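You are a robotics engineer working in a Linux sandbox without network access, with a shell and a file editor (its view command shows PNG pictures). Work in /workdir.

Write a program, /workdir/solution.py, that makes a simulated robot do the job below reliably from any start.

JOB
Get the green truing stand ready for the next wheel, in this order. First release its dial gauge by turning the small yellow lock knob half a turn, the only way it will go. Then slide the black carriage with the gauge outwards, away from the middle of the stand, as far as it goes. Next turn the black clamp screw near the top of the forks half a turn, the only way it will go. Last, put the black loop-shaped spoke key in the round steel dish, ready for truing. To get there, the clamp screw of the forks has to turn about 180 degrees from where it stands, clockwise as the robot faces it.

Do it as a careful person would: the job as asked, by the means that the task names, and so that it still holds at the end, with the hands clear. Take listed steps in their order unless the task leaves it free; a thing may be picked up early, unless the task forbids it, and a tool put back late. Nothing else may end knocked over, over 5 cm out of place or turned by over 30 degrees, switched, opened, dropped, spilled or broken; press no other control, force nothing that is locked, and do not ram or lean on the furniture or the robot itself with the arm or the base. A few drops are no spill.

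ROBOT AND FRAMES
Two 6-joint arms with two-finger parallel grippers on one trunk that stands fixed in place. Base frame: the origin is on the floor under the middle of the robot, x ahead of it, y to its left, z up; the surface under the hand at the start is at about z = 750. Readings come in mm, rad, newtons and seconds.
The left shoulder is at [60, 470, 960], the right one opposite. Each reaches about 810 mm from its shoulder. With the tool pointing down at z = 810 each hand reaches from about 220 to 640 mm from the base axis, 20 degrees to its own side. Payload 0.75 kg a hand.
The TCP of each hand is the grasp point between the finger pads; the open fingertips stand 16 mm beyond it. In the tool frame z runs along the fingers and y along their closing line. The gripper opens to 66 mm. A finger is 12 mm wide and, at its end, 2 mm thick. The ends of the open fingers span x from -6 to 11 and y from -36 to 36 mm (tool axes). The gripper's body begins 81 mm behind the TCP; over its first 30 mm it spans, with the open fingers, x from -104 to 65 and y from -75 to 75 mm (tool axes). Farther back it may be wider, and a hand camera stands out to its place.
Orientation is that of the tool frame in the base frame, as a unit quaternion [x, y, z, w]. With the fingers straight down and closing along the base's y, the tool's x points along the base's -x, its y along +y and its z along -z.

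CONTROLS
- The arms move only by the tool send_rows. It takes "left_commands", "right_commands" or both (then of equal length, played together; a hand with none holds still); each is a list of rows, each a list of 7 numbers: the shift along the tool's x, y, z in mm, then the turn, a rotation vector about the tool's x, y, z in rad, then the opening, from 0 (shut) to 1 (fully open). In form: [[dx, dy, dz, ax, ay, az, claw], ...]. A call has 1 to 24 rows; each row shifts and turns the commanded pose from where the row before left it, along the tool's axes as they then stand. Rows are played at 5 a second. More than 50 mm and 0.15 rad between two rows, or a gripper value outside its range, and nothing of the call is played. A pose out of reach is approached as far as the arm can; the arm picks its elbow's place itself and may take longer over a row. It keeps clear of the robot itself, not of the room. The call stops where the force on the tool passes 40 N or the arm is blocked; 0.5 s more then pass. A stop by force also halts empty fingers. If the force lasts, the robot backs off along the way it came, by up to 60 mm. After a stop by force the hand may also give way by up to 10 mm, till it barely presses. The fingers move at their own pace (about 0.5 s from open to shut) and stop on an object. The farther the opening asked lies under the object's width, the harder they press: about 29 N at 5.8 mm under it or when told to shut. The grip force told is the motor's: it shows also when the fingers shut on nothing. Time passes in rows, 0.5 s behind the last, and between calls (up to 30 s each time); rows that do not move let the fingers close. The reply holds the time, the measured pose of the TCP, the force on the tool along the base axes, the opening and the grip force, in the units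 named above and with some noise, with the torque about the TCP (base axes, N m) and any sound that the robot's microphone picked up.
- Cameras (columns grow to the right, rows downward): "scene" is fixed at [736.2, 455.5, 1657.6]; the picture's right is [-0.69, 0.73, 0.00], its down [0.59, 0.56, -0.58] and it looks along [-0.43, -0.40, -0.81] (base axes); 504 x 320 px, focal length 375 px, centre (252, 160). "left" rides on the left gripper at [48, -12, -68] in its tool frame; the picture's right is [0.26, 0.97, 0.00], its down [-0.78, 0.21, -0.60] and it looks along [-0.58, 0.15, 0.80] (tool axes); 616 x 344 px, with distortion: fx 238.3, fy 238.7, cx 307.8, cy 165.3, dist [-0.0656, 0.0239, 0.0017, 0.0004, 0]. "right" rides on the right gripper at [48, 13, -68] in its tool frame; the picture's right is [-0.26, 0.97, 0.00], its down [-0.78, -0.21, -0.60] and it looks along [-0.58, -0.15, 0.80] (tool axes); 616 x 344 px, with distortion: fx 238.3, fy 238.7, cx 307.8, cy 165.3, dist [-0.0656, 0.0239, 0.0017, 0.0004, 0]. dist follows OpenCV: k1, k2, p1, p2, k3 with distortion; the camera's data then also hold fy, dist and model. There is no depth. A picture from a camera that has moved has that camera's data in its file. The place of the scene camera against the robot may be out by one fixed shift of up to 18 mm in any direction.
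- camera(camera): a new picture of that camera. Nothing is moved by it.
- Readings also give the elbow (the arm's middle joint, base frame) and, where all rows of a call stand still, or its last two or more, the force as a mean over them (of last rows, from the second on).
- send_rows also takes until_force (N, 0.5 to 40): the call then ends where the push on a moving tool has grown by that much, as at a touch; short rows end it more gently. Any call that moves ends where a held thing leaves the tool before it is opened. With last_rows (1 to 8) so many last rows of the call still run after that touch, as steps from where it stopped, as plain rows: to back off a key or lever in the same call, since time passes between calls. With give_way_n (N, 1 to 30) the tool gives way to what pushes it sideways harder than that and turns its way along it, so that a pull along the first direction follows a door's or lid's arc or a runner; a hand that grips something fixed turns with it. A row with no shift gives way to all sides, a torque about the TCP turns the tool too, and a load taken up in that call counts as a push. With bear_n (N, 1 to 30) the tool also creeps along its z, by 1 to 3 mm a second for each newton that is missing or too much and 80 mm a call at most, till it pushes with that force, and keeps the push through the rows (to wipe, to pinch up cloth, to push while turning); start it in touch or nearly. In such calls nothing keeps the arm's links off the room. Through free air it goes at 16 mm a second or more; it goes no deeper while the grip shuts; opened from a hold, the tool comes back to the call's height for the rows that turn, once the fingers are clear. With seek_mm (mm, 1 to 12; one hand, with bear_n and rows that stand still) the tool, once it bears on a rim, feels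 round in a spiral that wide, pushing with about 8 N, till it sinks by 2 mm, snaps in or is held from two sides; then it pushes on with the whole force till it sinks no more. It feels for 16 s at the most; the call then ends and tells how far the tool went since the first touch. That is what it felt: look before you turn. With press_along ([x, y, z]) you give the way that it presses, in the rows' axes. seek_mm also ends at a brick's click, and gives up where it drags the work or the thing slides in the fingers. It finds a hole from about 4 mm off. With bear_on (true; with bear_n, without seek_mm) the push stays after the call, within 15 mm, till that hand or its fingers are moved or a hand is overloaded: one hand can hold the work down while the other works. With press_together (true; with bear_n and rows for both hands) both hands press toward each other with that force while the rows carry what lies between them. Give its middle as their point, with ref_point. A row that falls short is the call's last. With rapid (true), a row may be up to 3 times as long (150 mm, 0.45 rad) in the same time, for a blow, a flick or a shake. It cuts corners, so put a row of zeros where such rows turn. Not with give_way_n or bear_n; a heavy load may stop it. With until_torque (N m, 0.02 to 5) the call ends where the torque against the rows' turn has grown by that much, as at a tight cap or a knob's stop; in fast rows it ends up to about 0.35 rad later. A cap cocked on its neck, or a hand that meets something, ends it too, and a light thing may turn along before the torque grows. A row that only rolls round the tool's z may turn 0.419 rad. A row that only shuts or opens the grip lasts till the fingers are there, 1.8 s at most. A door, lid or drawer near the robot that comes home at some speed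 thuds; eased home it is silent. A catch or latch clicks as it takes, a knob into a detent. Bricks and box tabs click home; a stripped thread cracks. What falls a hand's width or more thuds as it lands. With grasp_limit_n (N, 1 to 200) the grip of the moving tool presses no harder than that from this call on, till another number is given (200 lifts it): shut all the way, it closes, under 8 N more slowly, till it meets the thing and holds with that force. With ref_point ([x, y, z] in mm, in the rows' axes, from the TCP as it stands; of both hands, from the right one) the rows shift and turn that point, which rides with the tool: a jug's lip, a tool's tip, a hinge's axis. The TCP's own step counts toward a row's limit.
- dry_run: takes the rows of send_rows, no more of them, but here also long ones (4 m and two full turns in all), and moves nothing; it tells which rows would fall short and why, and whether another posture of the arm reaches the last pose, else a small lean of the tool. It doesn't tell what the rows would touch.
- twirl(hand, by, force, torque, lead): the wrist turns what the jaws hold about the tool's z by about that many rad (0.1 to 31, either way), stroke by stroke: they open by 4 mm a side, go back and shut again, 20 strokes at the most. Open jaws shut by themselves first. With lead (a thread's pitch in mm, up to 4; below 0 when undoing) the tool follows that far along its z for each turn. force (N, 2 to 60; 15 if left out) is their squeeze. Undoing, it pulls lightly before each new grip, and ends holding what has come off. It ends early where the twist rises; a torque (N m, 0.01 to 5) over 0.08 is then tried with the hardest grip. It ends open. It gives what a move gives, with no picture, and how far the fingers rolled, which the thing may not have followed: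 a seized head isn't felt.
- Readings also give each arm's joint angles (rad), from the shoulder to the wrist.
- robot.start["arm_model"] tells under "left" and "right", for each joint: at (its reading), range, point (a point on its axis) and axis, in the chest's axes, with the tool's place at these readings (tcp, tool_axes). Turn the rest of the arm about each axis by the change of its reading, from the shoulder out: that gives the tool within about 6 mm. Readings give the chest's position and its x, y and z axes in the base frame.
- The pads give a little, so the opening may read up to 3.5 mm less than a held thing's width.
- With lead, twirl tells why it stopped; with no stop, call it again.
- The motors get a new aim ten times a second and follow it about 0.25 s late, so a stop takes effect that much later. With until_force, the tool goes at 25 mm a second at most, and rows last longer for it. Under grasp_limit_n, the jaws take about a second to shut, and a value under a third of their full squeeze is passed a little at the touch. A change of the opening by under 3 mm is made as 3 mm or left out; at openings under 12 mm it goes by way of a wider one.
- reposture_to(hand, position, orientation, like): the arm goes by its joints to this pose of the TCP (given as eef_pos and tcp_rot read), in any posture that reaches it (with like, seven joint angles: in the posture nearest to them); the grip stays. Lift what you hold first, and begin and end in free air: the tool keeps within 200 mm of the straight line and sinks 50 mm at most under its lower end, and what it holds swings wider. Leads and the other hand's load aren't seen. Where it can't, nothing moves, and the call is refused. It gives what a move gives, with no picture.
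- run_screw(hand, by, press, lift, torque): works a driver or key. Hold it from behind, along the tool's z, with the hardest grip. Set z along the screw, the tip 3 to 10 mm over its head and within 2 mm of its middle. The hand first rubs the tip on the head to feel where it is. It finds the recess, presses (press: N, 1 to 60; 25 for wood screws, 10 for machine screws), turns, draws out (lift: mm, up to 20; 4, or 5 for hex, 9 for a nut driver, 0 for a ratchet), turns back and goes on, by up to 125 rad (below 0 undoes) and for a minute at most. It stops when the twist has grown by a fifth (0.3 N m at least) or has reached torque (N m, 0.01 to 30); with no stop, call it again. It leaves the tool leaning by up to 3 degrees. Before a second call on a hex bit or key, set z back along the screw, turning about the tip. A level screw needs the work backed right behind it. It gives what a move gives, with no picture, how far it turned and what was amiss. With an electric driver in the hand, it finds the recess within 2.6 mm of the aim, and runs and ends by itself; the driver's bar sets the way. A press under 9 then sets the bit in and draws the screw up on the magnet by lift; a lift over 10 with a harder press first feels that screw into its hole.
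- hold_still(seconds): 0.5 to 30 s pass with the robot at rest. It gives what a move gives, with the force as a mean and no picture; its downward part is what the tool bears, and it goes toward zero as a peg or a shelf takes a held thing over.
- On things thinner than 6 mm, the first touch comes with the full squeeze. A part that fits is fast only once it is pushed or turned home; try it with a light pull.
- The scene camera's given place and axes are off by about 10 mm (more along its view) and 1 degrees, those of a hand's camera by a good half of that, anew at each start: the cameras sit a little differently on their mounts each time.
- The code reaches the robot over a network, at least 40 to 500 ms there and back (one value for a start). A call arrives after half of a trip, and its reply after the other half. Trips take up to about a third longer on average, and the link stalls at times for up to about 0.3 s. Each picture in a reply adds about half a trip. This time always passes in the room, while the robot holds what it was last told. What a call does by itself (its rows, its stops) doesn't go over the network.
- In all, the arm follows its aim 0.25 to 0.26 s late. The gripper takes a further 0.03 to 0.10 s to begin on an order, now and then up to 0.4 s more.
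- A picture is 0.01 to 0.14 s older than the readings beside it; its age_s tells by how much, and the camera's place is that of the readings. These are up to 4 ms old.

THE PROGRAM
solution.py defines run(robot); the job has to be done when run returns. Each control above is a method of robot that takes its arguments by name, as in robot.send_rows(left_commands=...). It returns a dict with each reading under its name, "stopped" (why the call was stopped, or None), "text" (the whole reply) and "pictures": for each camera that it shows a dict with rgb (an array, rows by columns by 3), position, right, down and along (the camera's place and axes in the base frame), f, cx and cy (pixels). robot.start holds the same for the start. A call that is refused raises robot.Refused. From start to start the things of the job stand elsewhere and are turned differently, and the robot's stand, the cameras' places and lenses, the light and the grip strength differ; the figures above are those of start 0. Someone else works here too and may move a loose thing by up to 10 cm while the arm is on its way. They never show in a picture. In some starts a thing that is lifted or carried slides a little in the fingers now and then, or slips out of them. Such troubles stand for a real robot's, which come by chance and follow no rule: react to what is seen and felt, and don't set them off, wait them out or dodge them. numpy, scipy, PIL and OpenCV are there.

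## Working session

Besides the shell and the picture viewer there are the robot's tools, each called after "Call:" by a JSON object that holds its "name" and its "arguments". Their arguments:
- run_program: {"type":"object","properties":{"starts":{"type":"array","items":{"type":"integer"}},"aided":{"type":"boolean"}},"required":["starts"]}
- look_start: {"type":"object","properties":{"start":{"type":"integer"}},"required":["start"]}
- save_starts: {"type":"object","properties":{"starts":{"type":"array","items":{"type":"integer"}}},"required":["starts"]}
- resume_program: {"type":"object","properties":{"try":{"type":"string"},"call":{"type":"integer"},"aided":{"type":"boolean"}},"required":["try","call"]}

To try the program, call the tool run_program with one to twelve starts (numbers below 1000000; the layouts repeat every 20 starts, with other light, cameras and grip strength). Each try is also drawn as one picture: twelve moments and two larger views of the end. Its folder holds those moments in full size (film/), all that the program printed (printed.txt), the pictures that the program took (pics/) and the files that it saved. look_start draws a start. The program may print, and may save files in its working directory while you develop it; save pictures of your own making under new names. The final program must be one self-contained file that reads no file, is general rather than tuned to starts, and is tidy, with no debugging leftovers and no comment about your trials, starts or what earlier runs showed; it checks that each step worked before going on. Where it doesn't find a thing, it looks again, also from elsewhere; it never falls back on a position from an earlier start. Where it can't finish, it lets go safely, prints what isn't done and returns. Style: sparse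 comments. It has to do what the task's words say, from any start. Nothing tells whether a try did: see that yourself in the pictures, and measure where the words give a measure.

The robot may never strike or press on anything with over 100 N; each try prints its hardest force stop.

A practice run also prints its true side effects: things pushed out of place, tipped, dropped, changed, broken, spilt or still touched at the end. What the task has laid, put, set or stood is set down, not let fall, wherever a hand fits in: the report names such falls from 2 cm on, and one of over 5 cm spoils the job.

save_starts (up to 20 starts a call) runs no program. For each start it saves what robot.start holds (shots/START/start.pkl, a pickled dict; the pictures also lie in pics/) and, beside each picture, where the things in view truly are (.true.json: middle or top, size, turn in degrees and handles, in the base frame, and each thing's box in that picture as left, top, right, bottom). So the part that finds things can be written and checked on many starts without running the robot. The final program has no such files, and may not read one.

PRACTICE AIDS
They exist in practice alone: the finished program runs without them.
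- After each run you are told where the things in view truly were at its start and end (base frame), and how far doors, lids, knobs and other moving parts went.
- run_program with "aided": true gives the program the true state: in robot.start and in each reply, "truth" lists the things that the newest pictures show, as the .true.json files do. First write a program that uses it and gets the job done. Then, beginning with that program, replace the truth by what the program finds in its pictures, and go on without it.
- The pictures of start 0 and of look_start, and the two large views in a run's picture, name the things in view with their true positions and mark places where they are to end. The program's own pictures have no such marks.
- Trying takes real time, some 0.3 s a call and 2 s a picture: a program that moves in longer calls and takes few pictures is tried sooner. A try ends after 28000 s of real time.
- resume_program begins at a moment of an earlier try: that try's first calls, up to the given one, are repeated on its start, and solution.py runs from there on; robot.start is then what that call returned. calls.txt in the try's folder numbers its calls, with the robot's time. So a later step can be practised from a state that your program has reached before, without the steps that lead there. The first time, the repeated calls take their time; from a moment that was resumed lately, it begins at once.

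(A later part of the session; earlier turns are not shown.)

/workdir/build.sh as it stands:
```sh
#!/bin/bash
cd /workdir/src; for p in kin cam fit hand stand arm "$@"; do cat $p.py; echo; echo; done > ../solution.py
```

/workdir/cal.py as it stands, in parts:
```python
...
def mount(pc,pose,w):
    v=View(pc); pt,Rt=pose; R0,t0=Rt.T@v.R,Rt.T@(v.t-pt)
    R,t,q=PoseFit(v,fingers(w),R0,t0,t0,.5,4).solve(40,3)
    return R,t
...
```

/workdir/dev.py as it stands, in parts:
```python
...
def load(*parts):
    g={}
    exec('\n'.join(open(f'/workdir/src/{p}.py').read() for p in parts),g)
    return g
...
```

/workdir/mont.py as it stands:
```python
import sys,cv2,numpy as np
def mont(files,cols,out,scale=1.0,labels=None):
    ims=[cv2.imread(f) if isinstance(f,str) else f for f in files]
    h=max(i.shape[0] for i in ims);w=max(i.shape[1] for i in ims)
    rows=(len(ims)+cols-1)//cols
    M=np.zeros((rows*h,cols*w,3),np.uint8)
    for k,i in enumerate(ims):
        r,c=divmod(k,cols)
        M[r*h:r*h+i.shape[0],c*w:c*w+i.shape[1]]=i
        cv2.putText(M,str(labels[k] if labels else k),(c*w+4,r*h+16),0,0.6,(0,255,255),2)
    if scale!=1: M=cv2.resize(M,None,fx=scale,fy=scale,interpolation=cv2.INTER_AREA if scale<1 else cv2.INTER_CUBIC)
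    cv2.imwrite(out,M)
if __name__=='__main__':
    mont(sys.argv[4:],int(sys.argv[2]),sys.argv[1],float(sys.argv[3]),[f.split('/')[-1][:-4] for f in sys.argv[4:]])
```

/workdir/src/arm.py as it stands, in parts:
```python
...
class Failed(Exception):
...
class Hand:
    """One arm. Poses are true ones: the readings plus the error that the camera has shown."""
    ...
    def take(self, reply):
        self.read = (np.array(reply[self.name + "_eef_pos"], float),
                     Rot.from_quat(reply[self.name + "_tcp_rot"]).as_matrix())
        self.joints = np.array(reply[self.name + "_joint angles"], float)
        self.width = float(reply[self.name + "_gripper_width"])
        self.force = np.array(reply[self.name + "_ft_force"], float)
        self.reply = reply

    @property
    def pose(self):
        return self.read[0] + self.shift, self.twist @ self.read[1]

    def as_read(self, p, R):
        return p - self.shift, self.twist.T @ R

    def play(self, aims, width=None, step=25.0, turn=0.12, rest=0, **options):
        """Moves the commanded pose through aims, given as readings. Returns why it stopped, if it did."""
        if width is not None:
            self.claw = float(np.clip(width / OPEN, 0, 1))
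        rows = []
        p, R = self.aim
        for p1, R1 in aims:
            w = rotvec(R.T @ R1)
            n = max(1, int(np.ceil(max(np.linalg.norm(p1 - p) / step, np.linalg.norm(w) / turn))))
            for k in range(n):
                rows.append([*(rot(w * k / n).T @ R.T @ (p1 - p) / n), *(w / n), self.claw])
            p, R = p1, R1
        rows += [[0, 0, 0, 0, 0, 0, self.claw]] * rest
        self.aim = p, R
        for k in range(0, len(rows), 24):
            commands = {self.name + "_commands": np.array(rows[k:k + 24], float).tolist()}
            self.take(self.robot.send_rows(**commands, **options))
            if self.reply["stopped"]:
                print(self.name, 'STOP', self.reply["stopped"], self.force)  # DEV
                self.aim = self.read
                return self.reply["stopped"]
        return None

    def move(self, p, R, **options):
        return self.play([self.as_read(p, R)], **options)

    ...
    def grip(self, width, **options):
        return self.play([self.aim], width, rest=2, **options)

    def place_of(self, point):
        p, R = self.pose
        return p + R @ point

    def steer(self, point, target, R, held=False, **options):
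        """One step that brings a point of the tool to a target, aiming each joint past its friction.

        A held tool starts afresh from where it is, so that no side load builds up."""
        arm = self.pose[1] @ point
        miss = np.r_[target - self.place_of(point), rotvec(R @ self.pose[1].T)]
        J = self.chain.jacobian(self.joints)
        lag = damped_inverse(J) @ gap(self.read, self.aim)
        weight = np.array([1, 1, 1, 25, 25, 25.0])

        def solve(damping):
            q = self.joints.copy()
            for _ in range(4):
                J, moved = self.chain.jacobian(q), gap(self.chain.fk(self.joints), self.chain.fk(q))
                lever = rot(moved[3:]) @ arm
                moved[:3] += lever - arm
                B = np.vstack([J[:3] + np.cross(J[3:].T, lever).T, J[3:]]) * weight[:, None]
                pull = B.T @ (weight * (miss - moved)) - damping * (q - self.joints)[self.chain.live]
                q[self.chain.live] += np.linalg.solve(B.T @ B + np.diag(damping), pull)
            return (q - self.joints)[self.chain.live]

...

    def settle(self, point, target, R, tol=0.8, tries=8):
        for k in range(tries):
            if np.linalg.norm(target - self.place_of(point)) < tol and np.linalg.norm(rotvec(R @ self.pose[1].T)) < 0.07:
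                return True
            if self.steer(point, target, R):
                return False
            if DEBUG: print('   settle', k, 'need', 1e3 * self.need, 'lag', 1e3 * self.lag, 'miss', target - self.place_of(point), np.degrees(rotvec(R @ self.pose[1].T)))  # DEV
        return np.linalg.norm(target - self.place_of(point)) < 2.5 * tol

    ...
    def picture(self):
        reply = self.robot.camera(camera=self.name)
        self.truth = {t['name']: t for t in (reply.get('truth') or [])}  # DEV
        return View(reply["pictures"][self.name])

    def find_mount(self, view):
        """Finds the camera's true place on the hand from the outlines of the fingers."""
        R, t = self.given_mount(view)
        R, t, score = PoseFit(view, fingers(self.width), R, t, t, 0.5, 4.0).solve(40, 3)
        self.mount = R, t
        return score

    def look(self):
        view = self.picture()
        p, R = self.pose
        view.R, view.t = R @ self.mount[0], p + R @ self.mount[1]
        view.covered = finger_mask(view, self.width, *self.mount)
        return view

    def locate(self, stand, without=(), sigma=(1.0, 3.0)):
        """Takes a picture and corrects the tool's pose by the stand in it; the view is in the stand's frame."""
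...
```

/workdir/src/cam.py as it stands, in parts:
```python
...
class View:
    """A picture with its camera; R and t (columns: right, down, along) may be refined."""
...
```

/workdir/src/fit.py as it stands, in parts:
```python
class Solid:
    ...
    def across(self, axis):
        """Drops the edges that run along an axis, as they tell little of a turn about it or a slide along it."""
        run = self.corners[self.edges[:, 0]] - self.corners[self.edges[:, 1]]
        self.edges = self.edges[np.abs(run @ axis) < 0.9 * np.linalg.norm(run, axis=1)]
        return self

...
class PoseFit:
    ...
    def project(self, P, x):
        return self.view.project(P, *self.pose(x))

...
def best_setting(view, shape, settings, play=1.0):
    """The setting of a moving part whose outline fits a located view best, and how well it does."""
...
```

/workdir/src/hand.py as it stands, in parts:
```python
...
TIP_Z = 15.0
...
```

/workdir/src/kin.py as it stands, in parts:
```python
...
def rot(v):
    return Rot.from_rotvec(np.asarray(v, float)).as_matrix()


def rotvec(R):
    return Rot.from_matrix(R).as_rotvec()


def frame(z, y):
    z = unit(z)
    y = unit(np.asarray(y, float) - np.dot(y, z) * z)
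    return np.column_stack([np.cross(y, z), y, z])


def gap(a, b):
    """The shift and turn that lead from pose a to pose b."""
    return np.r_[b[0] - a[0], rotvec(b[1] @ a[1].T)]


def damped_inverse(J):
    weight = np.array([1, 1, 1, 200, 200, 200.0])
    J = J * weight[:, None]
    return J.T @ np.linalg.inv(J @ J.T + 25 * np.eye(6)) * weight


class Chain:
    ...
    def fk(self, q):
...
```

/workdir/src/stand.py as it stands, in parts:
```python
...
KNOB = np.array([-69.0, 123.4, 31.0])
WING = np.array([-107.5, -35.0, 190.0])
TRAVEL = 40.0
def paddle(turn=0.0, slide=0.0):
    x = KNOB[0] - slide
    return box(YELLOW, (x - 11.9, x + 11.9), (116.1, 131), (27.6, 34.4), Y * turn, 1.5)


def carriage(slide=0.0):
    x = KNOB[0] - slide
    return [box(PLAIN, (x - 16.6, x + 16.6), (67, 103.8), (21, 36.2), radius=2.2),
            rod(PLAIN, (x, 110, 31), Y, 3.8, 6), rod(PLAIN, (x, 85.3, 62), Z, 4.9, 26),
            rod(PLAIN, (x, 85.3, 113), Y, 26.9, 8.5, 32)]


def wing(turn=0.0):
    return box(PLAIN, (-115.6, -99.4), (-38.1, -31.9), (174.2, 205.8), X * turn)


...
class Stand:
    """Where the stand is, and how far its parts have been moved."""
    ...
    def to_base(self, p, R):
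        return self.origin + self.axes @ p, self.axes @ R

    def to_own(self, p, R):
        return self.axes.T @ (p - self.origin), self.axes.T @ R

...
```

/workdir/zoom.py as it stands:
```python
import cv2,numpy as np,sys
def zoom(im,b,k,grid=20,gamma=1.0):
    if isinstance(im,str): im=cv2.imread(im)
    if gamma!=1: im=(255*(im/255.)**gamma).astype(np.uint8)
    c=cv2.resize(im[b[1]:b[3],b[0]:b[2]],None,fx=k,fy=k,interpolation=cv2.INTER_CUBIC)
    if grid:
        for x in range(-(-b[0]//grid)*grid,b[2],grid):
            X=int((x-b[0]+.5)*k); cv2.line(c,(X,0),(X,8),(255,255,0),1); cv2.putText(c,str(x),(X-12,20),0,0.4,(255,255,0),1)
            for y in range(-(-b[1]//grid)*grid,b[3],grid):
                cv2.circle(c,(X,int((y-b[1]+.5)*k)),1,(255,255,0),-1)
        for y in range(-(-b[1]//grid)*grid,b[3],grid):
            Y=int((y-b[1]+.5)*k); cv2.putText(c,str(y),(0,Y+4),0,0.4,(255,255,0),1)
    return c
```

```bash
cd /workdir && python - <<'EOF'
s=open('src/arm.py').read()
a=s.index('        q = self.joints.copy()\n        q[self.chain.live] += need + lag'); b=s.index('    def settle')
s=s[:a]+'''        aims = []
        for change in (lag, lag + need) if abs(lag[1] - before[1]) > 0.008 else (lag + need,):
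            q = self.joints.copy()
            q[self.chain.live] += change
            step = gap(self.chain.fk(self.joints), self.chain.fk(q))
            aims.append((self.read[0] + step[:3], rot(step[3:]) @ self.read[1]))
        self.need, self.lag = need, lag  # DEV
        return self.play(aims, step=8.0, turn=0.05, rest=1, **options)

'''+s[b:]
s=s.replace('''        lag = damped_inverse(J) @ gap(self.read, self.aim)
        weight = np.array([1, 1, 1, 25, 25, 25.0])
''','''        lag = before = damped_inverse(J) @ gap(self.read, self.aim)
        weight = np.r_[np.ones(3), np.full(3, 80.0 if held else 35.0)]
''')
s=s.replace('''        self.reply = reply
''','''        self.moment = np.array(reply[self.name + "_moment"], float)
        self.reply = reply
''')
s=s.replace("            if DEBUG: print('   settle'","            if DEBUG: log('   settle'").replace("print(self.name, 'STOP'","log(self.name, 'STOP'")
s=s.replace('''        self.truth = {t['name']: t for t in (reply.get('truth') or [])}  # DEV''','''        TRUTH.update({t['name']: t for t in (reply.get('truth') or [])})  # DEV''')
open('src/arm.py','w').write(s)
EOF
cat > src/devlog.py <<'EOF'
import pickle
DEBUG = False
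TRUTH = {}
VIEWS = []
np.set_printoptions(precision=1, suppress=True, linewidth=220)


def log(*a):
    with open('log.txt', 'a') as f:
        print(*a, file=f)


def true():
    t = lambda n: TRUTH.get(n, {}).get('now', np.nan)
    return 180 - t('lock knob of the gauge'), t('gauge carriage'), t('clamp screw of the forks')


def keep(tag, v, **more):
    VIEWS.append(dict(tag=tag, rgb=v.rgb, R=v.R, t=v.t, f=v.f, c=v.c, dist=v.dist, covered=v.covered, true=true(), truth=dict(TRUTH), **more))
    pickle.dump(VIEWS, open('views.pkl', 'wb'))


def state(h):
    return 'lag', h.aim[0] - h.read[0], 'F', h.force, 'M', 100 * h.moment, 'w', h.width
EOF
cat > src/job.py <<'EOF'
FINGERTIP = np.array([7.8, 0.0, TIP_Z])


def lean(rise, roll=0.0):
    """The tool on the knob's side, camera underneath, raised and then rolled about the knob's axis (degrees)."""
    rise = np.radians(rise)
    return rot(Y * np.radians(roll)) @ frame([0, -np.cos(rise), -np.sin(rise)], X)


def sight(hand, stand, without=(), sigma=(1.0, 3.0)):
    for attempt in range(3):
        view = hand.locate(stand, without, sigma)
        log('    sight %.2f' % view.score, hand.shift, np.degrees(rotvec(hand.twist)), 'true', np.array(true()))  # DEV
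        if view.score > 0.45:
            return view
        sigma = (3.0, 8.0)
    raise Failed("the stand was lost from view")


def read_knob(hand, stand, expected):
    view = sight(hand, stand, ("knob",))
    turn, score = best_setting(view, lambda a: [paddle(a, stand.slide).across(Y)], np.radians(np.arange(0, 180, 6)))
    keep('knob', view)  # DEV
    if score < 0.2:
        raise Failed("the lock knob could not be made out")
    turn = np.degrees(turn)
    turn += 180 * np.round((expected - turn) / 180)
    stand.knob = np.radians(turn)
    log('  knob %.1f (%.2f) true %.1f' % (turn, score, true()[0]))  # DEV
    return turn


def close_in(hand, stand, point, place, R, stops, without=()):
    """Brings a point of the tool to a place on the stand along the fingers, looking at each stop."""
    for out in stops:
        hand.settle(point, *stand.to_base(place - out * R[:, 2], R), tol=1.5)
        sight(hand, stand, without)
    hand.settle(point, *stand.to_base(place, R))
    log('  in', stand.to_own(hand.place_of(point), R)[0] - place, *state(hand))  # DEV


def back_out(hand, distance=45.0):
    p, R = hand.pose
    hand.steer(np.zeros(3), p - distance * R[:, 2], R)


def relax(hand):
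    hand.steer(np.zeros(3), *hand.pose, held=True)


def knob_stroke(hand, stand, rise, first, last, depth, opening):
    """Pinches the knob and rolls the hand about its axis. Returns the knob's turn in degrees."""
    log('stroke', rise, first, last)  # DEV
    point = FINGERTIP - lean(rise).T @ [0, 0.15 * rise - 6.3, -depth]
    place = KNOB + (0.5 - stand.slide) * X
    R = lean(rise, first)
    hand.move(*stand.to_base(place - 45 * R[:, 2], R), width=opening)
    close_in(hand, stand, point, place, R, (24, 9))
    hand.grip(0)
    log('  shut', *state(hand))  # DEV
    turn = np.degrees(stand.knob)
    if hand.width > 3:
        for roll in np.linspace(first, last, int(np.ceil((last - first) / 6)) + 1)[1:]:
            here = stand.to_own(hand.place_of(point), R)[0]
            # Leaning on the carriage's inner stop keeps it from sliding before its turn.
            here[0] = KNOB[0] + 2.0
            stopped = hand.steer(point, *stand.to_base(here, lean(rise, roll)), held=True)
            log('  roll %.1f' % np.degrees(np.arctan2(-hand.pose[1][2, 1], hand.pose[1][0, 1])), *state(hand))  # DEV
            if stopped or np.linalg.norm(hand.force) > 33 or hand.moment @ stand.axes[:, 1] < -1.0:
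                break
        relax(hand)
    hand.grip(opening + 2)
    turn = read_knob(hand, stand, min(turn + 20, 150) if turn > 60 else turn + 45)
    back_out(hand)
    return turn


def upper_stroke(hand, stand):
    """The rise and the farthest roll away from the robot that leave the elbow well bent."""
    for rise, roll in ((58, 21), (54, 21), (50, 21), (48, 19), (48, 17), (48, 15)):
        p, R = stand.to_base(KNOB, lean(rise, roll))
        if np.linalg.norm(p - 205 * R[:, 2] - hand.chain.point[1]) < 562:
            break
    return rise, roll


def swing(hand, stand, *leans):
    poses = [stand.to_base(KNOB - 75 * lean(*angles)[:, 2], lean(*angles)) for angles in leans]
    hand.play([hand.as_read(*pose) for pose in poses])


def release_knob(hand, stand):
    """Turns the knob to its stop in short strokes; it lies too low for the hand to roll far."""
    rise, top = upper_stroke(hand, stand)
    R = lean(rise)
    hand.move(*stand.to_base(KNOB + [0, 120, 220], R))
    hand.move(*stand.to_base(KNOB - 80 * R[:, 2], R), width=33, rest=2)
    sight(hand, stand, sigma=(3.0, 7.0))
    turn, low = read_knob(hand, stand, 0), False
    arc = [(rise, 5), (76, -10), (76, -35), (76, -55)]
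    for _ in range(14):
        if turn > 176:
            break
        if low != (top + 82 < turn < 154):
            low = not low
            swing(hand, stand, *(arc if low else arc[::-1]))
        if low:
            turn = knob_stroke(hand, stand, 76, -60, min(-34, 104 - turn), 5.5, 30)
        elif turn >= 154:
            turn = knob_stroke(hand, stand, rise, max(turn - 180, -20), max(160 - turn, 0) + 4, 7, 33)
        elif turn < 25:
            turn = knob_stroke(hand, stand, rise, -20, top - 3, 8, 33)
        else:
            turn = knob_stroke(hand, stand, rise, np.clip(turn - 60, -20, top - 8), top, 12, 33)
    if low:
        swing(hand, stand, *arc[::-1])
    if turn <= 170:
        raise Failed("the lock knob would not turn to its stop")


def read_slide(hand, stand, expected):
    stand.slide = expected
    view = sight(hand, stand, ("knob", "carriage"))

    def shape(slide):
        return [s.across(X) for s in carriage(slide) + [paddle(stand.knob, slide)]]

    stand.slide, score = best_setting(view, shape, np.arange(-2, TRAVEL + 4, 2.0), 0.15)
    keep('slide', view)  # DEV
    log('  slide %.1f (%.2f) true %.1f' % (stand.slide, score, true()[1]))  # DEV
    return stand.slide


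def slide_carriage(hand, stand):
    """Pinches the carriage's foot and draws it along the rail until it stops."""
    R = lean(50)
    for _ in range(3):
        place = np.array([KNOB[0] - stand.slide, 98.0, 25.0])
        hand.move(*stand.to_base(place - 55 * R[:, 2], R), width=46)
        close_in(hand, stand, FINGERTIP, place, R, (35, 15))
        hand.grip(20)
        log('  shut', *state(hand))  # DEV
        begin = here = stand.to_own(hand.place_of(FINGERTIP), R)[0]
        left, stalled = TRAVEL - stand.slide, 0
        for _ in range(24):
            gone = begin[0] - here[0]
            goal = begin - X * min(gone + 7, max(left + 2, gone + 2))
            if hand.steer(FINGERTIP, *stand.to_base(goal, R)):
                break
            before, here = here, stand.to_own(hand.place_of(FINGERTIP), R)[0]
            log('  pull', here - begin, *state(hand))  # DEV
            stalled = stalled + 1 if before[0] - here[0] < 0.5 else 0
            if stalled >= (2 if gone > left - 3 else 5):
                break
        relax(hand)
        hand.grip(46)
        back_out(hand)
        if read_slide(hand, stand, stand.slide + begin[0] - here[0]) > TRAVEL - 2:
            return
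    raise Failed("the carriage did not reach its outer stop")


def facing_screw(roll):
    return rot(X * np.radians(roll)) @ frame(X, -Y)


def read_screw(hand, stand, expected):
    view = sight(hand, stand, ("screw",))
    turn, score = best_setting(view, lambda a: [wing(a).across(X)], np.radians(np.arange(0, 180, 6)))
    keep('screw', view)  # DEV
    turn = np.degrees(turn)
    turn += 180 * np.round((expected - turn) / 180)
    stand.screw = np.radians(turn)
    log('  screw %.1f (%.2f) true %.1f' % (turn, score, true()[2]))  # DEV
    return turn


def turn_screw(hand, stand):
    """Pinches the wing of the clamp screw and rolls it half a turn clockwise."""
    point = np.array([2.0, 0.0, 9.0])
    route = [(WING + [-130, -30, 90], frame([1, 0, -1], Y)), (WING - 90 * X, facing_screw(180))]
    route += [(WING - 90 * X, facing_screw(roll)) for roll in (120, 60, 0)]
    hand.play([hand.as_read(*stand.to_base(*pose)) for pose in route], width=24, rest=2)
    sight(hand, stand, sigma=(3.0, 7.0))
    hand.settle(point, *stand.to_base(WING - 45 * X, facing_screw(0)), tol=2)
    turn = read_screw(hand, stand, 0)
    goal = turn + 180
    close_in(hand, stand, point, WING, facing_screw(turn), (22,))
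    hand.grip(0)
    log('  shut', *state(hand))  # DEV
    for roll in np.linspace(turn, goal + 2, 15)[1:]:
        stopped = hand.steer(point, hand.place_of(point), stand.axes @ facing_screw(roll), held=True)
        log('  roll %.1f' % np.degrees(np.arctan2(-hand.pose[1][2, 1], -hand.pose[1][1, 1])), *state(hand))  # DEV
        if stopped:
            break
    relax(hand)
    hand.grip(24)
    read_screw(hand, stand, goal)
    back_out(hand, 35)
    read_screw(hand, stand, goal)
    hand.play([hand.as_read(*stand.to_base(*pose)) for pose in route[1::-1]])
EOF
cat > src/e8.py <<'EOF'
def run(robot):
    L, Rt = Hand(robot, 'left'), Hand(robot, 'right')
    TRUTH.update({t['name']: t for t in robot.start['truth']})
    O = np.array(TRUTH['truing stand']['centre']); O[2] = 750
    S = Stand(O, 0)
    home = L.pose, Rt.pose
    for h in (L, Rt):
        log('mount', h.find_mount(View(robot.start['pictures'][h.name])), h.mount[1])
    release_knob(L, S)
    slide_carriage(L, S)
    L.move(*S.to_base(KNOB + [-40, 120, 220], lean(60)))
    down = frame(-Z, Y)
    L.move(np.array([330, 330, 1050.]), down, width=66)
    turn_screw(Rt, S)
    Rt.move(np.array([280, -300, 1080.]), down)
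    K, D = np.array(TRUTH['spoke key']['centre']), np.array(TRUTH['steel parts dish']['centre'])
    for tag, P, h in (('key', K, 170), ('key', K, 100), ('key', K, 50), ('key', K, 190), ('dish', D, 190), ('dish', D, 110)):
        L.move(P + [-0.1 * h, 0, h], down, rest=2)
        v = L.look()
        keep(tag, v, read=L.read, mount=L.mount, shift=L.shift, twist=L.twist, w=L.width)
    keep('scene', View(robot.camera(camera='scene')['pictures']['scene']))
EOF
./build.sh devlog job e8
```

```text
(no output)
```

Call:
{"name": "run_program", "arguments": {"starts": [19], "aided": true}}

```text
start 19: the program ran to its end; ended at 426 s after 254 calls; force stops 0; side effects: none; picture: runs/010_start19/film.png
truly, at the start (base frame, mm): lock knob of the gauge middle [481.0, 8.0, 781.0], turned to 180.0 degrees (shut 0.0, open 180.0); gauge carriage middle [481.0, -27.0, 837.0], slid to 0.0 (shut 0.0, open 40.0); clamp screw of the forks middle [445.0, -150.0, 940.0], turned to 0.0 degrees (shut 0.0, open 1080.0); spoke key middle [424.0, 148.0, 754.0], turned -96.0 degrees; steel parts dish middle [562.0, 141.0, 771.0], turned 7.0 degrees; moving fork middle [487.0, -150.0, 954.0], slid to 0.0 (shut 0.0, open 7.0); gauge plunger middle [533.0, -29.0, 863.0], slid to -0.0 (shut 0.0, open 8.0); truing stand middle [550.0, -115.0, 879.0], turned 180.0 degrees
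truly, at the end (base frame, mm): lock knob of the gauge middle [441.0, 8.0, 781.0], turned to 0.0 degrees (shut 0.0, open 180.0); gauge carriage middle [441.0, -27.0, 837.0], slid to 40.0 (shut 0.0, open 40.0); clamp screw of the forks middle [445.0, -150.0, 940.0], turned to 184.7 degrees (shut 0.0, open 1080.0); spoke key middle [424.0, 148.0, 754.0], turned -96.0 degrees; steel parts dish middle [562.0, 141.0, 771.0], turned 7.0 degrees; truing stand middle [550.0, -115.0, 879.0], turned 180.0 degrees; moving fork middle [488.0, -150.0, 954.0], slid to 1.2 (shut 0.0, open 7.0)
truly, parts that move: lock knob of the gauge turns from 0 (shut) to 180 (open) degrees: 180 at the start, -0 to 180 on the way, 0 at the end; gauge carriage slides from 0 (shut) to 40 (open) mm: 0 at the start, 0 to 40 on the way, 40 at the end; clamp screw of the forks turns from 0 (shut) to 1080 (open) degrees: 0 at the start, 0 to 184.7 on the way, 184.7 at the end; moving fork slides from 0 (shut) to 7 (open) mm: 0 at the start, 0 to 1.2 on the way, 1.2 at the end; gauge plunger slides from 0 (shut) to 8 (open) mm: -0 at the start, -0 to -0 on the way, -0 at the end; gauge needle turns from -5 (shut) to 600 (open) degrees: -0 at the start, -0 to -0 on the way, -0 at the end
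```

```bash
cd /workdir
cat > lg.sh <<'EOF'
#!/bin/bash
sed 's/  */ /g; s/\[ /[/g' "$1/log.txt" | cut -c1-${2:-170}
EOF
chmod +x lg.sh; ./lg.sh runs/010_start19 | grep -v sight; ./lg.sh runs/010_start19 | grep sight | awk '{printf "%s ", $2}'
```

```text
mount 0.5735501709360209 [47.2 -13.1 -68.5]
mount 0.5833071649058866 [47.6 13.4 -63.4]
 knob 0.1 (0.35) true 0.0
stroke 48 -20 12
 in [0.6 0.1 0. ] lag [0.8 -1. -2.6] F [-10.7 9.7 6. ] M [-12. 20. -24.] w 32.9
 shut lag [1.7 -0.6 -1.5] F [-7.9 8.8 6.5] M [-23. 21. -14.] w 24.1
 roll -14.6 lag [2.5 -0.2 -3.2] F [-17.7 14.2 7.3] M [10. -39. 56.] w 24.1
 roll -9.4 lag [2.6 -0.1 -3.4] F [-18.8 14. 7.3] M [-25. -40. 34.] w 24.1
 roll -3.9 lag [2.5 0.2 -3.7] F [-19.6 15.1 7.6] M [2. -41. 36.] w 24.1
 roll 2.3 lag [2.2 -0.1 -3.5] F [-24.8 20.2 10.3] M [-22. -39. 64.] w 24.3
 knob 21.1 (0.48) true 21.7
stroke 48 -20 12
 in [-0.1 -0. -0. ] lag [2.6 -0.4 2.2] F [-9.7 6.9 3.6] M [-4. 0. 9.] w 32.2
 shut lag [3.1 0.1 2.3] F [-6.3 6.7 2.7] M [0. -21. 28.] w 21.2
 roll -14.5 lag [2.6 0.2 -2.6] F [-19.7 16.9 8.8] M [-10. -33. 30.] w 7.7
 roll -9.3 lag [2.4 -0. -3.8] F [-20.8 18.6 9.6] M [-10. -44. 34.] w 7.7
 roll -4.0 lag [2.2 0.3 -3.6] F [-22.1 18.4 9. ] M [-10. -39. 29.] w 7.7
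 roll 1.4 lag [2.1 0.1 -3.6] F [-22.6 17.3 7.2] M [-16. -36. 26.] w 7.7
 roll 6.8 lag [1.8 0.7 -4. ] F [-22.3 16.1 7.1] M [-18. -38. 30.] w 7.7
 roll 12.0 lag [1.3 0.9 -3.8] F [-24.3 17.5 8.4] M [4. -45. 26.] w 7.7
 knob 97.8 (0.46) true 94.7
stroke 76 -60 -34
 in [0.5 0.3 -0.5] lag [1.5 -0.2 1.5] F [-5.1 6.4 3.6] M [4. -20. 32.] w 29.7
 shut lag [2.1 -0.2 2.1] F [-6.5 6.2 3.8] M [20. -10. 15.] w 23.8
 roll -54.9 lag [5.1 -5.3 21.1] F [-2.6 1.1 -7.6] M [21. -29. 19.] w 23.2
 roll -49.1 lag [6.2 -4.1 20.9] F [-1.7 -0.4 -8.6] M [36. -36. 16.] w 5.9
 roll -44.5 lag [5.9 -3.5 10. ] F [-14.8 12.5 4.9] M [28. -26. 7.] w 5.8
 roll -39.2 lag [7.2 -2.1 8.4] F [-14.6 11. 7.2] M [56. -23. 22.] w 5.8
 roll -33.6 lag [9. -1.2 7.8] F [-17.9 16.2 8.3] M [25. -22. -19.] w 5.8
 knob 54.5 (0.40) true 53.4
stroke 48 -5.543227349252888 15
 in [0.6 -0. -0.2] lag [2.3 -2. 2.5] F [-11.9 9.8 3.1] M [-3. 10. -4.] w 31.9
 shut lag [3. -1.4 2.3] F [-3.1 4.4 4.9] M [9. 47. -14.] w 5.8
 roll -0.7 lag [2. 1.1 -4.2] F [-17. 11.6 6. ] M [-26. -41. 23.] w 5.8
 roll 4.5 lag [1.7 0.3 -3.9] F [-18.4 14.7 5.7] M [-23. -36. 28.] w 5.8
 roll 9.5 lag [1.2 0.8 -3.8] F [-19. 12.2 5.3] M [0. -42. 25.] w 5.8
 roll 14.7 lag [0.8 0.8 -3.9] F [-21.4 14.7 5.7] M [-44. -40. 28.] w 5.8
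 knob 106.7 (0.49) true 104.5
stroke 76 -60 -34
 in [0.6 0. -0.2] lag [-0. -2.1 2.1] F [-1. 3.5 3.6] M [-3. 19. -31.] w 29.9
 shut lag [0.6 -2.1 2.9] F [0.9 0.7 2.2] M [-11. 45. -22.] w 24.3
 roll -54.7 lag [5.9 -5.3 21.4] F [-1.9 0.2 -10. ] M [16. -40. 28.] w 24.3
 roll -49.5 lag [6.4 -5.6 21.6] F [-0.2 -1.8 -8.9] M [21. -43. 12.] w 24.3
 roll -44.8 lag [5.2 -3.4 9.7] F [-8.6 7.6 2.2] M [44. -30. 14.] w 24.3
 roll -39.7 lag [6.4 -2.7 9.4] F [-7.2 5.6 2.7] M [45. -18. 6.] w 24.1
 roll -34.0 lag [7.3 -1.7 8.7] F [-8.2 6.2 0.3] M [40. -3. -14.] w 23.8
 knob 116.9 (0.45) true 117.8
stroke 76 -60 -34
 in [0.3 -0.9 0.8] lag [2.5 -2.2 2.7] F [-7.5 9. 2.6] M [4. -33. 20.] w 31.9
 shut lag [3.1 -1.9 4.6] F [-6. 5.4 2.4] M [14. -10. 14.] w 23.8
 roll -54.8 lag [6.1 -5.5 21.1] F [-2.8 1.9 -6.6] M [-1. -42. 17.] w 23.8
 roll -49.4 lag [6.4 -5.2 21.7] F [-3. 0.4 -7.2] M [23. -39. 30.] w 23.9
 roll -44.7 lag [5.7 -3.4 9.5] F [-9.8 9.4 1.8] M [25. -31. 15.] w 23.8
 roll -39.2 lag [6.9 -2.3 8.1] F [-11.7 8.9 4.4] M [48. -22. 12.] w 23.8
 roll -34.0 lag [8.2 -1.1 6.3] F [-11.9 9. 5.6] M [49. -17. 7.] w 23.8
 knob 140.4 (0.48) true 141.2
stroke 76 -60 -36.39881499478062
 in [0.2 -0.7 -0.2] lag [3.9 0.6 3.5] F [0.6 -5.4 -2. ] M [1. -2. 1.] w 31.5
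 shut lag [4.5 0.2 4. ] F [-1.6 1.2 0.2] M [2. -8. -10.] w 24.1
 roll -53.8 lag [7. -5.1 21.7] F [-1.5 -0.2 -8.1] M [12. -41. 41.] w 24.1
 roll -47.8 lag [6.4 -5.7 22. ] F [-0.7 -3.3 -8.4] M [34. -15. 37.] w 24.1
 roll -42.4 lag [5.8 -3.4 10.2] F [-7.1 6.3 1. ] M [7. -22. -12.] w 24.1
 roll -36.6 lag [7.4 -2.2 8.4] F [-9.6 7.6 3.7] M [48. -20. 11.] w 24.1
 knob 160.8 (0.49) true 161.9
stroke 48 -19.153849931347395 4
 in [-0.2 0.6 -0.5] lag [3.2 -1.1 3.2] F [-9.1 5.2 2. ] M [-3. -22. 32.] w 32.0
 shut lag [3.5 -1. 3.3] F [-6.9 4.1 1. ] M [1. -17. 32.] w 23.8
 roll -13.3 lag [2.8 -0.1 -3.5] F [-12.3 7. 5.7] M [23. -57. 26.] w 23.9
 roll -7.7 lag [3. -0. -3.5] F [-15.8 11.3 5.5] M [4. -43. 33.] w 23.8
 roll -2.1 lag [2.9 0.2 -3.5] F [-14.6 10.2 4. ] M [-25. -40. 27.] w 23.9
 roll 4.1 lag [3.1 0.5 -3.2] F [-20. 12.4 5.1] M [-12. -68. 52.] w 23.8
 knob 180.5 (0.50) true 180.0
 in [-0. 0.1 0.9] lag [3.6 -0.7 2.8] F [-3.8 3.6 2. ] M [-2. 16. -12.] w 45.7
 shut lag [3.5 -0.8 2.8] F [-1.6 1.1 1.9] M [-2. 32. -42.] w 33.8
 pull [-8.1 -0.2 0.1] lag [3.6 -3.4 17.9] F [20.8 -18.6 -8.4] M [4. 4. -19.] w 33.8
 pull [-16.9 -0.5 0.2] lag [4.8 -3.2 17.8] F [20.9 -17.8 -8. ] M [30. 38. -40.] w 33.8
 pull [-25.7 -0.6 0.1] lag [4.5 -3. 17.6] F [19.8 -17.2 -8.1] M [-7. 45. -45.] w 33.8
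 pull [-34.2 -0.6 0.2] lag [3.8 -2.9 17.3] F [18.7 -16. -8.9] M [-12. 50. -47.] w 33.8
 pull [-39.3 -0.6 0.7] lag [0.6 -2.9 16.6] F [25.9 -23. -12.3] M [2. 77. -86.] w 33.8
 pull [-39.3 -0.7 0.8] lag [-4.3 -0.1 3.9] F [19.6 -19.4 -6.8] M [7. -39. 5.] w 33.8
 pull [-39.4 -0.6 1. ] lag [-6.6 0.5 2.8] F [12. -14.6 -3.1] M [-35. -39. -10.] w 33.8
 slide 39.8 (0.63) true 40.0
 screw 2.4 (0.47) true 0.0
 in [-0.1 -0. 0. ] lag [1.7 0.9 -4.7] F [-7.1 -11. 5.9] M [9. -31. -28.] w 23.9
 shut lag [1.5 0.1 -4.6] F [-4.6 -2.7 3.2] M [1. -3. -44.] w 6.8
 roll 15.0 lag [-0.4 0.4 -2.7] F [-1.6 -7.3 6. ] M [-12. 15. -9.] w 6.8
 roll 27.9 lag [-0.6 0.8 -0. ] F [-1.1 -4.2 -0.7] M [-8. -19. -29.] w 6.8
 roll 40.7 lag [-0.5 0.6 -0.1] F [-1.6 -4.9 2.2] M [-9. -10. -19.] w 7.0
 roll 53.9 lag [-0.5 0.4 -0.3] F [-1.8 -4.2 2. ] M [-6. 31. 4.] w 7.0
 roll 66.6 lag [-0.4 0.4 -0.5] F [-2.2 -5.9 2.6] M [-14. 53. 18.] w 7.0
 roll 79.9 lag [0.3 0.6 -0.2] F [-2. -5.2 1.9] M [-12. 11. 3.] w 7.2
 roll 92.8 lag [-0. 0.6 -0.5] F [-2.1 -6.9 2.5] M [-9. 47. 32.] w 7.2
 roll 106.0 lag [-0.1 0.7 -0.8] F [-4.3 -4.9 1.8] M [-3. 25. 39.] w 7.2
 roll 118.9 lag [0.1 0.8 -1.3] F [-4.4 -0.3 3.2] M [-10. 60. -2.] w 7.2
 roll 132.0 lag [0.2 1. -1.3] F [-3.9 -0.5 1.5] M [-10. 52. 8.] w 7.2
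 roll 145.3 lag [0.2 1.2 -1.2] F [-4.1 -2.4 2.6] M [-17. 48. 31.] w 7.0
 roll 158.2 lag [0.6 -0.5 12.3] F [6. 11.7 -12.5] M [-6. -44. 8.] w 6.8
 roll 171.2 lag [0.2 -1.4 4.6] F [3.9 7.7 -5.5] M [0. 4. 10.] w 6.8
 roll -176.2 lag [0.3 -0.9 4.7] F [3.9 6.1 -5.5] M [-6. -14. -8.] w 6.8
 screw 184.5 (0.61) true 184.7
 screw 185.6 (0.52) true 184.7
0.74 0.73 0.63 0.63 0.64 0.64 0.66 0.67 0.21 0.69 0.72 0.75 0.30 0.59 0.64 0.65 0.22 0.70 0.73 0.72 0.73 0.72 0.72 0.72 0.72 0.72 0.22 0.61 0.64 0.58 0.71 0.67 0.62 0.58 0.60 0.64 0.46 0.63 
```

View /workdir/runs/010_start19/film.png

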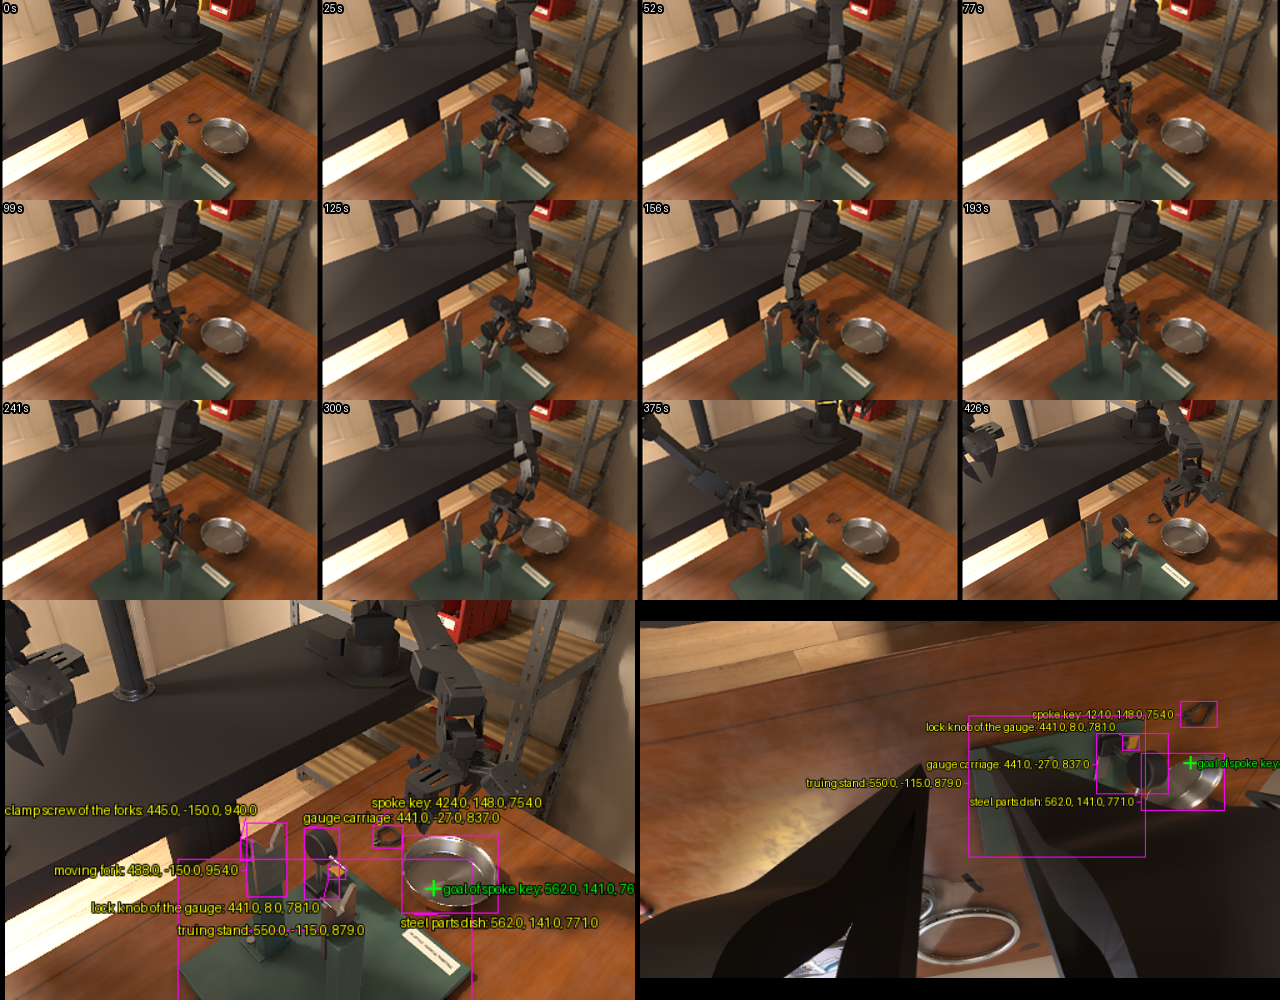

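```bash
cd /workdir && cat >> dev.py <<'EOF'
def view_of(g,d):
    R,f,c=d['R'],d['f'],d['c']
    v=g['View'](dict(rgb=d['rgb'],position=d['t'],right=R[:,0],down=R[:,1],along=R[:,2],f=f[0],fy=f[1],cx=c[0],cy=c[1],dist=d['dist'])); v.covered=d['covered']
    return v
def views(run): return pickle.load(open(f'/workdir/runs/{run}/views.pkl','rb'))
EOF
python - <<'EOF'
from dev import *
V=views('010_start19')
sel=[d for d in V if d['tag'] in('screw','key','dish')]
mont([d['rgb'][...,::-1].copy() for d in sel],3,'v/m.png',0.85,[d['tag'] for d in sel])
EOF
```

```text
(no output)
```

View /workdir/v/m.png

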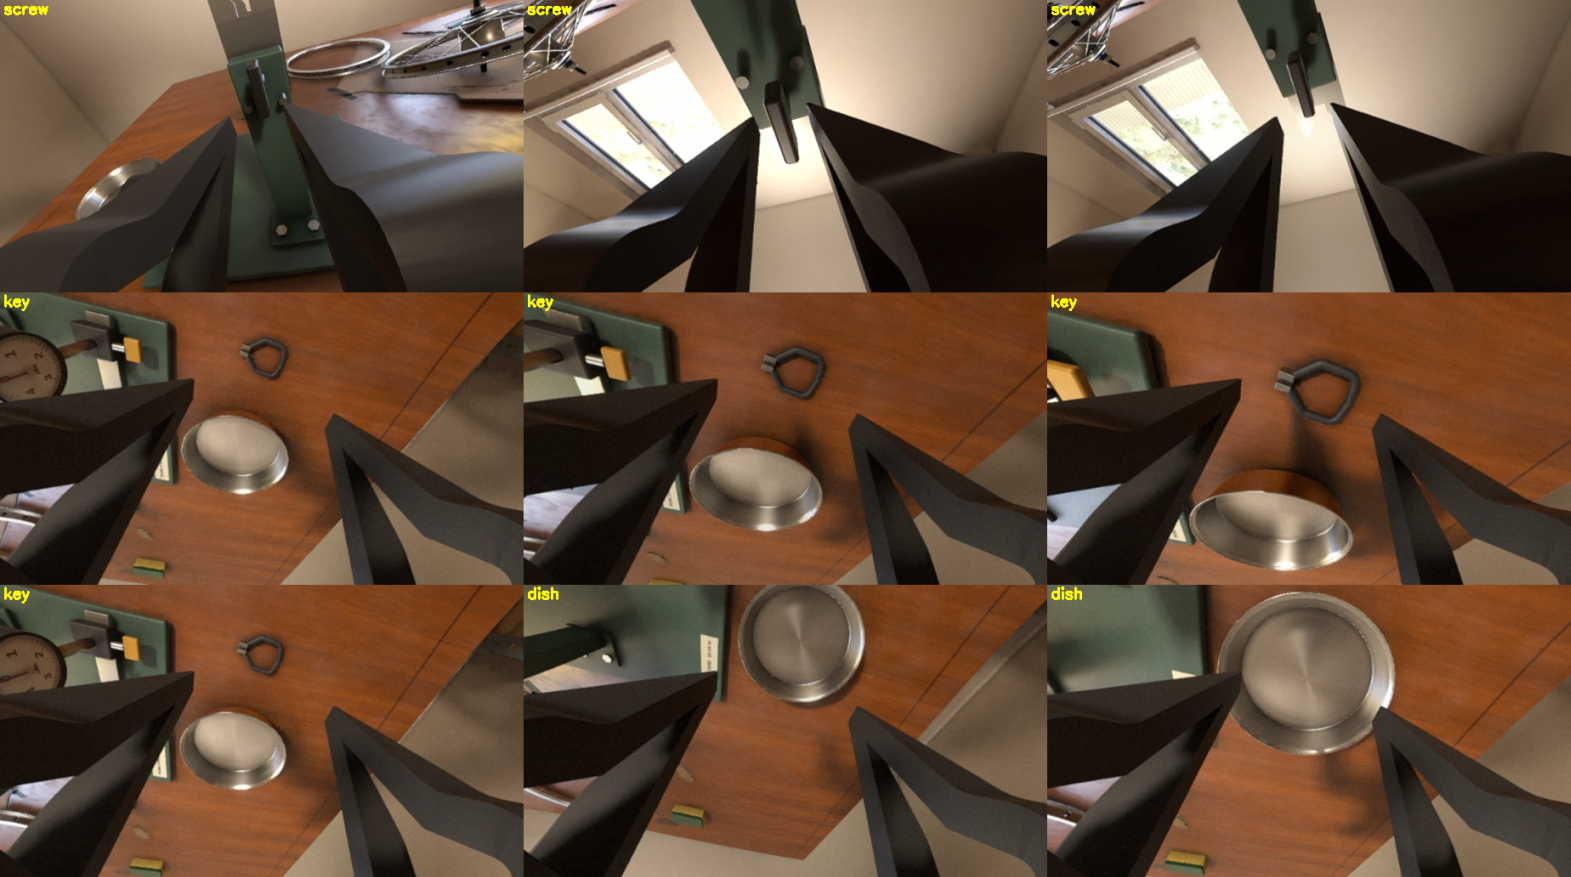

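```bash
cd /workdir && python - <<'EOF'
from dev import *
g=load('kin','cam')
V=views('010_start19')
sel=[d for d in V if d['tag'] in('key',)]
ims=[]
for d in sel[1:3]:
    v=view_of(g,d); K=np.array(d['truth']['spoke key']['centre'])
    xs=np.arange(-45,45,1/6); P=np.stack([*np.meshgrid(xs,-xs),np.zeros((len(xs),)*2)],-1)@g['rot']([0,0,np.radians(-96)]).T+K
    uv=v.project(P).astype(np.float32); im=cv2.remap(v.rgb[...,::-1].copy(),uv[...,0],uv[...,1],cv2.INTER_CUBIC)
    im=(255*(im/255.)**.7).astype(np.uint8)
    for a in range(-40,41,10):
        for b in range(-40,41,10): cv2.circle(im,(270+6*a,270-6*b),1,(255,255,0),-1)
    ims.append(im); print(v.t,d['truth']['spoke key'])
d=sel[2]; ims.append(zoom(d['rgb'][...,::-1].copy(),(250,60,385,195),4,0,.7))
mont(ims,3,'v/m.png',1)
EOF
```

```text
[366.11 135.44 928.32] {'name': 'spoke key', 'centre': [424.0, 148.0, 754.0], 'size': [55.0, 47.0, 12.0], 'yaw': -96.0, 'tilt': 2, 'foot_top_z': [747.0, 761.0]}
[371.51 135.54 878.12] {'name': 'spoke key', 'centre': [424.0, 148.0, 754.0], 'size': [55.0, 47.0, 12.0], 'yaw': -96.0, 'tilt': 2, 'foot_top_z': [747.0, 761.0]}
```

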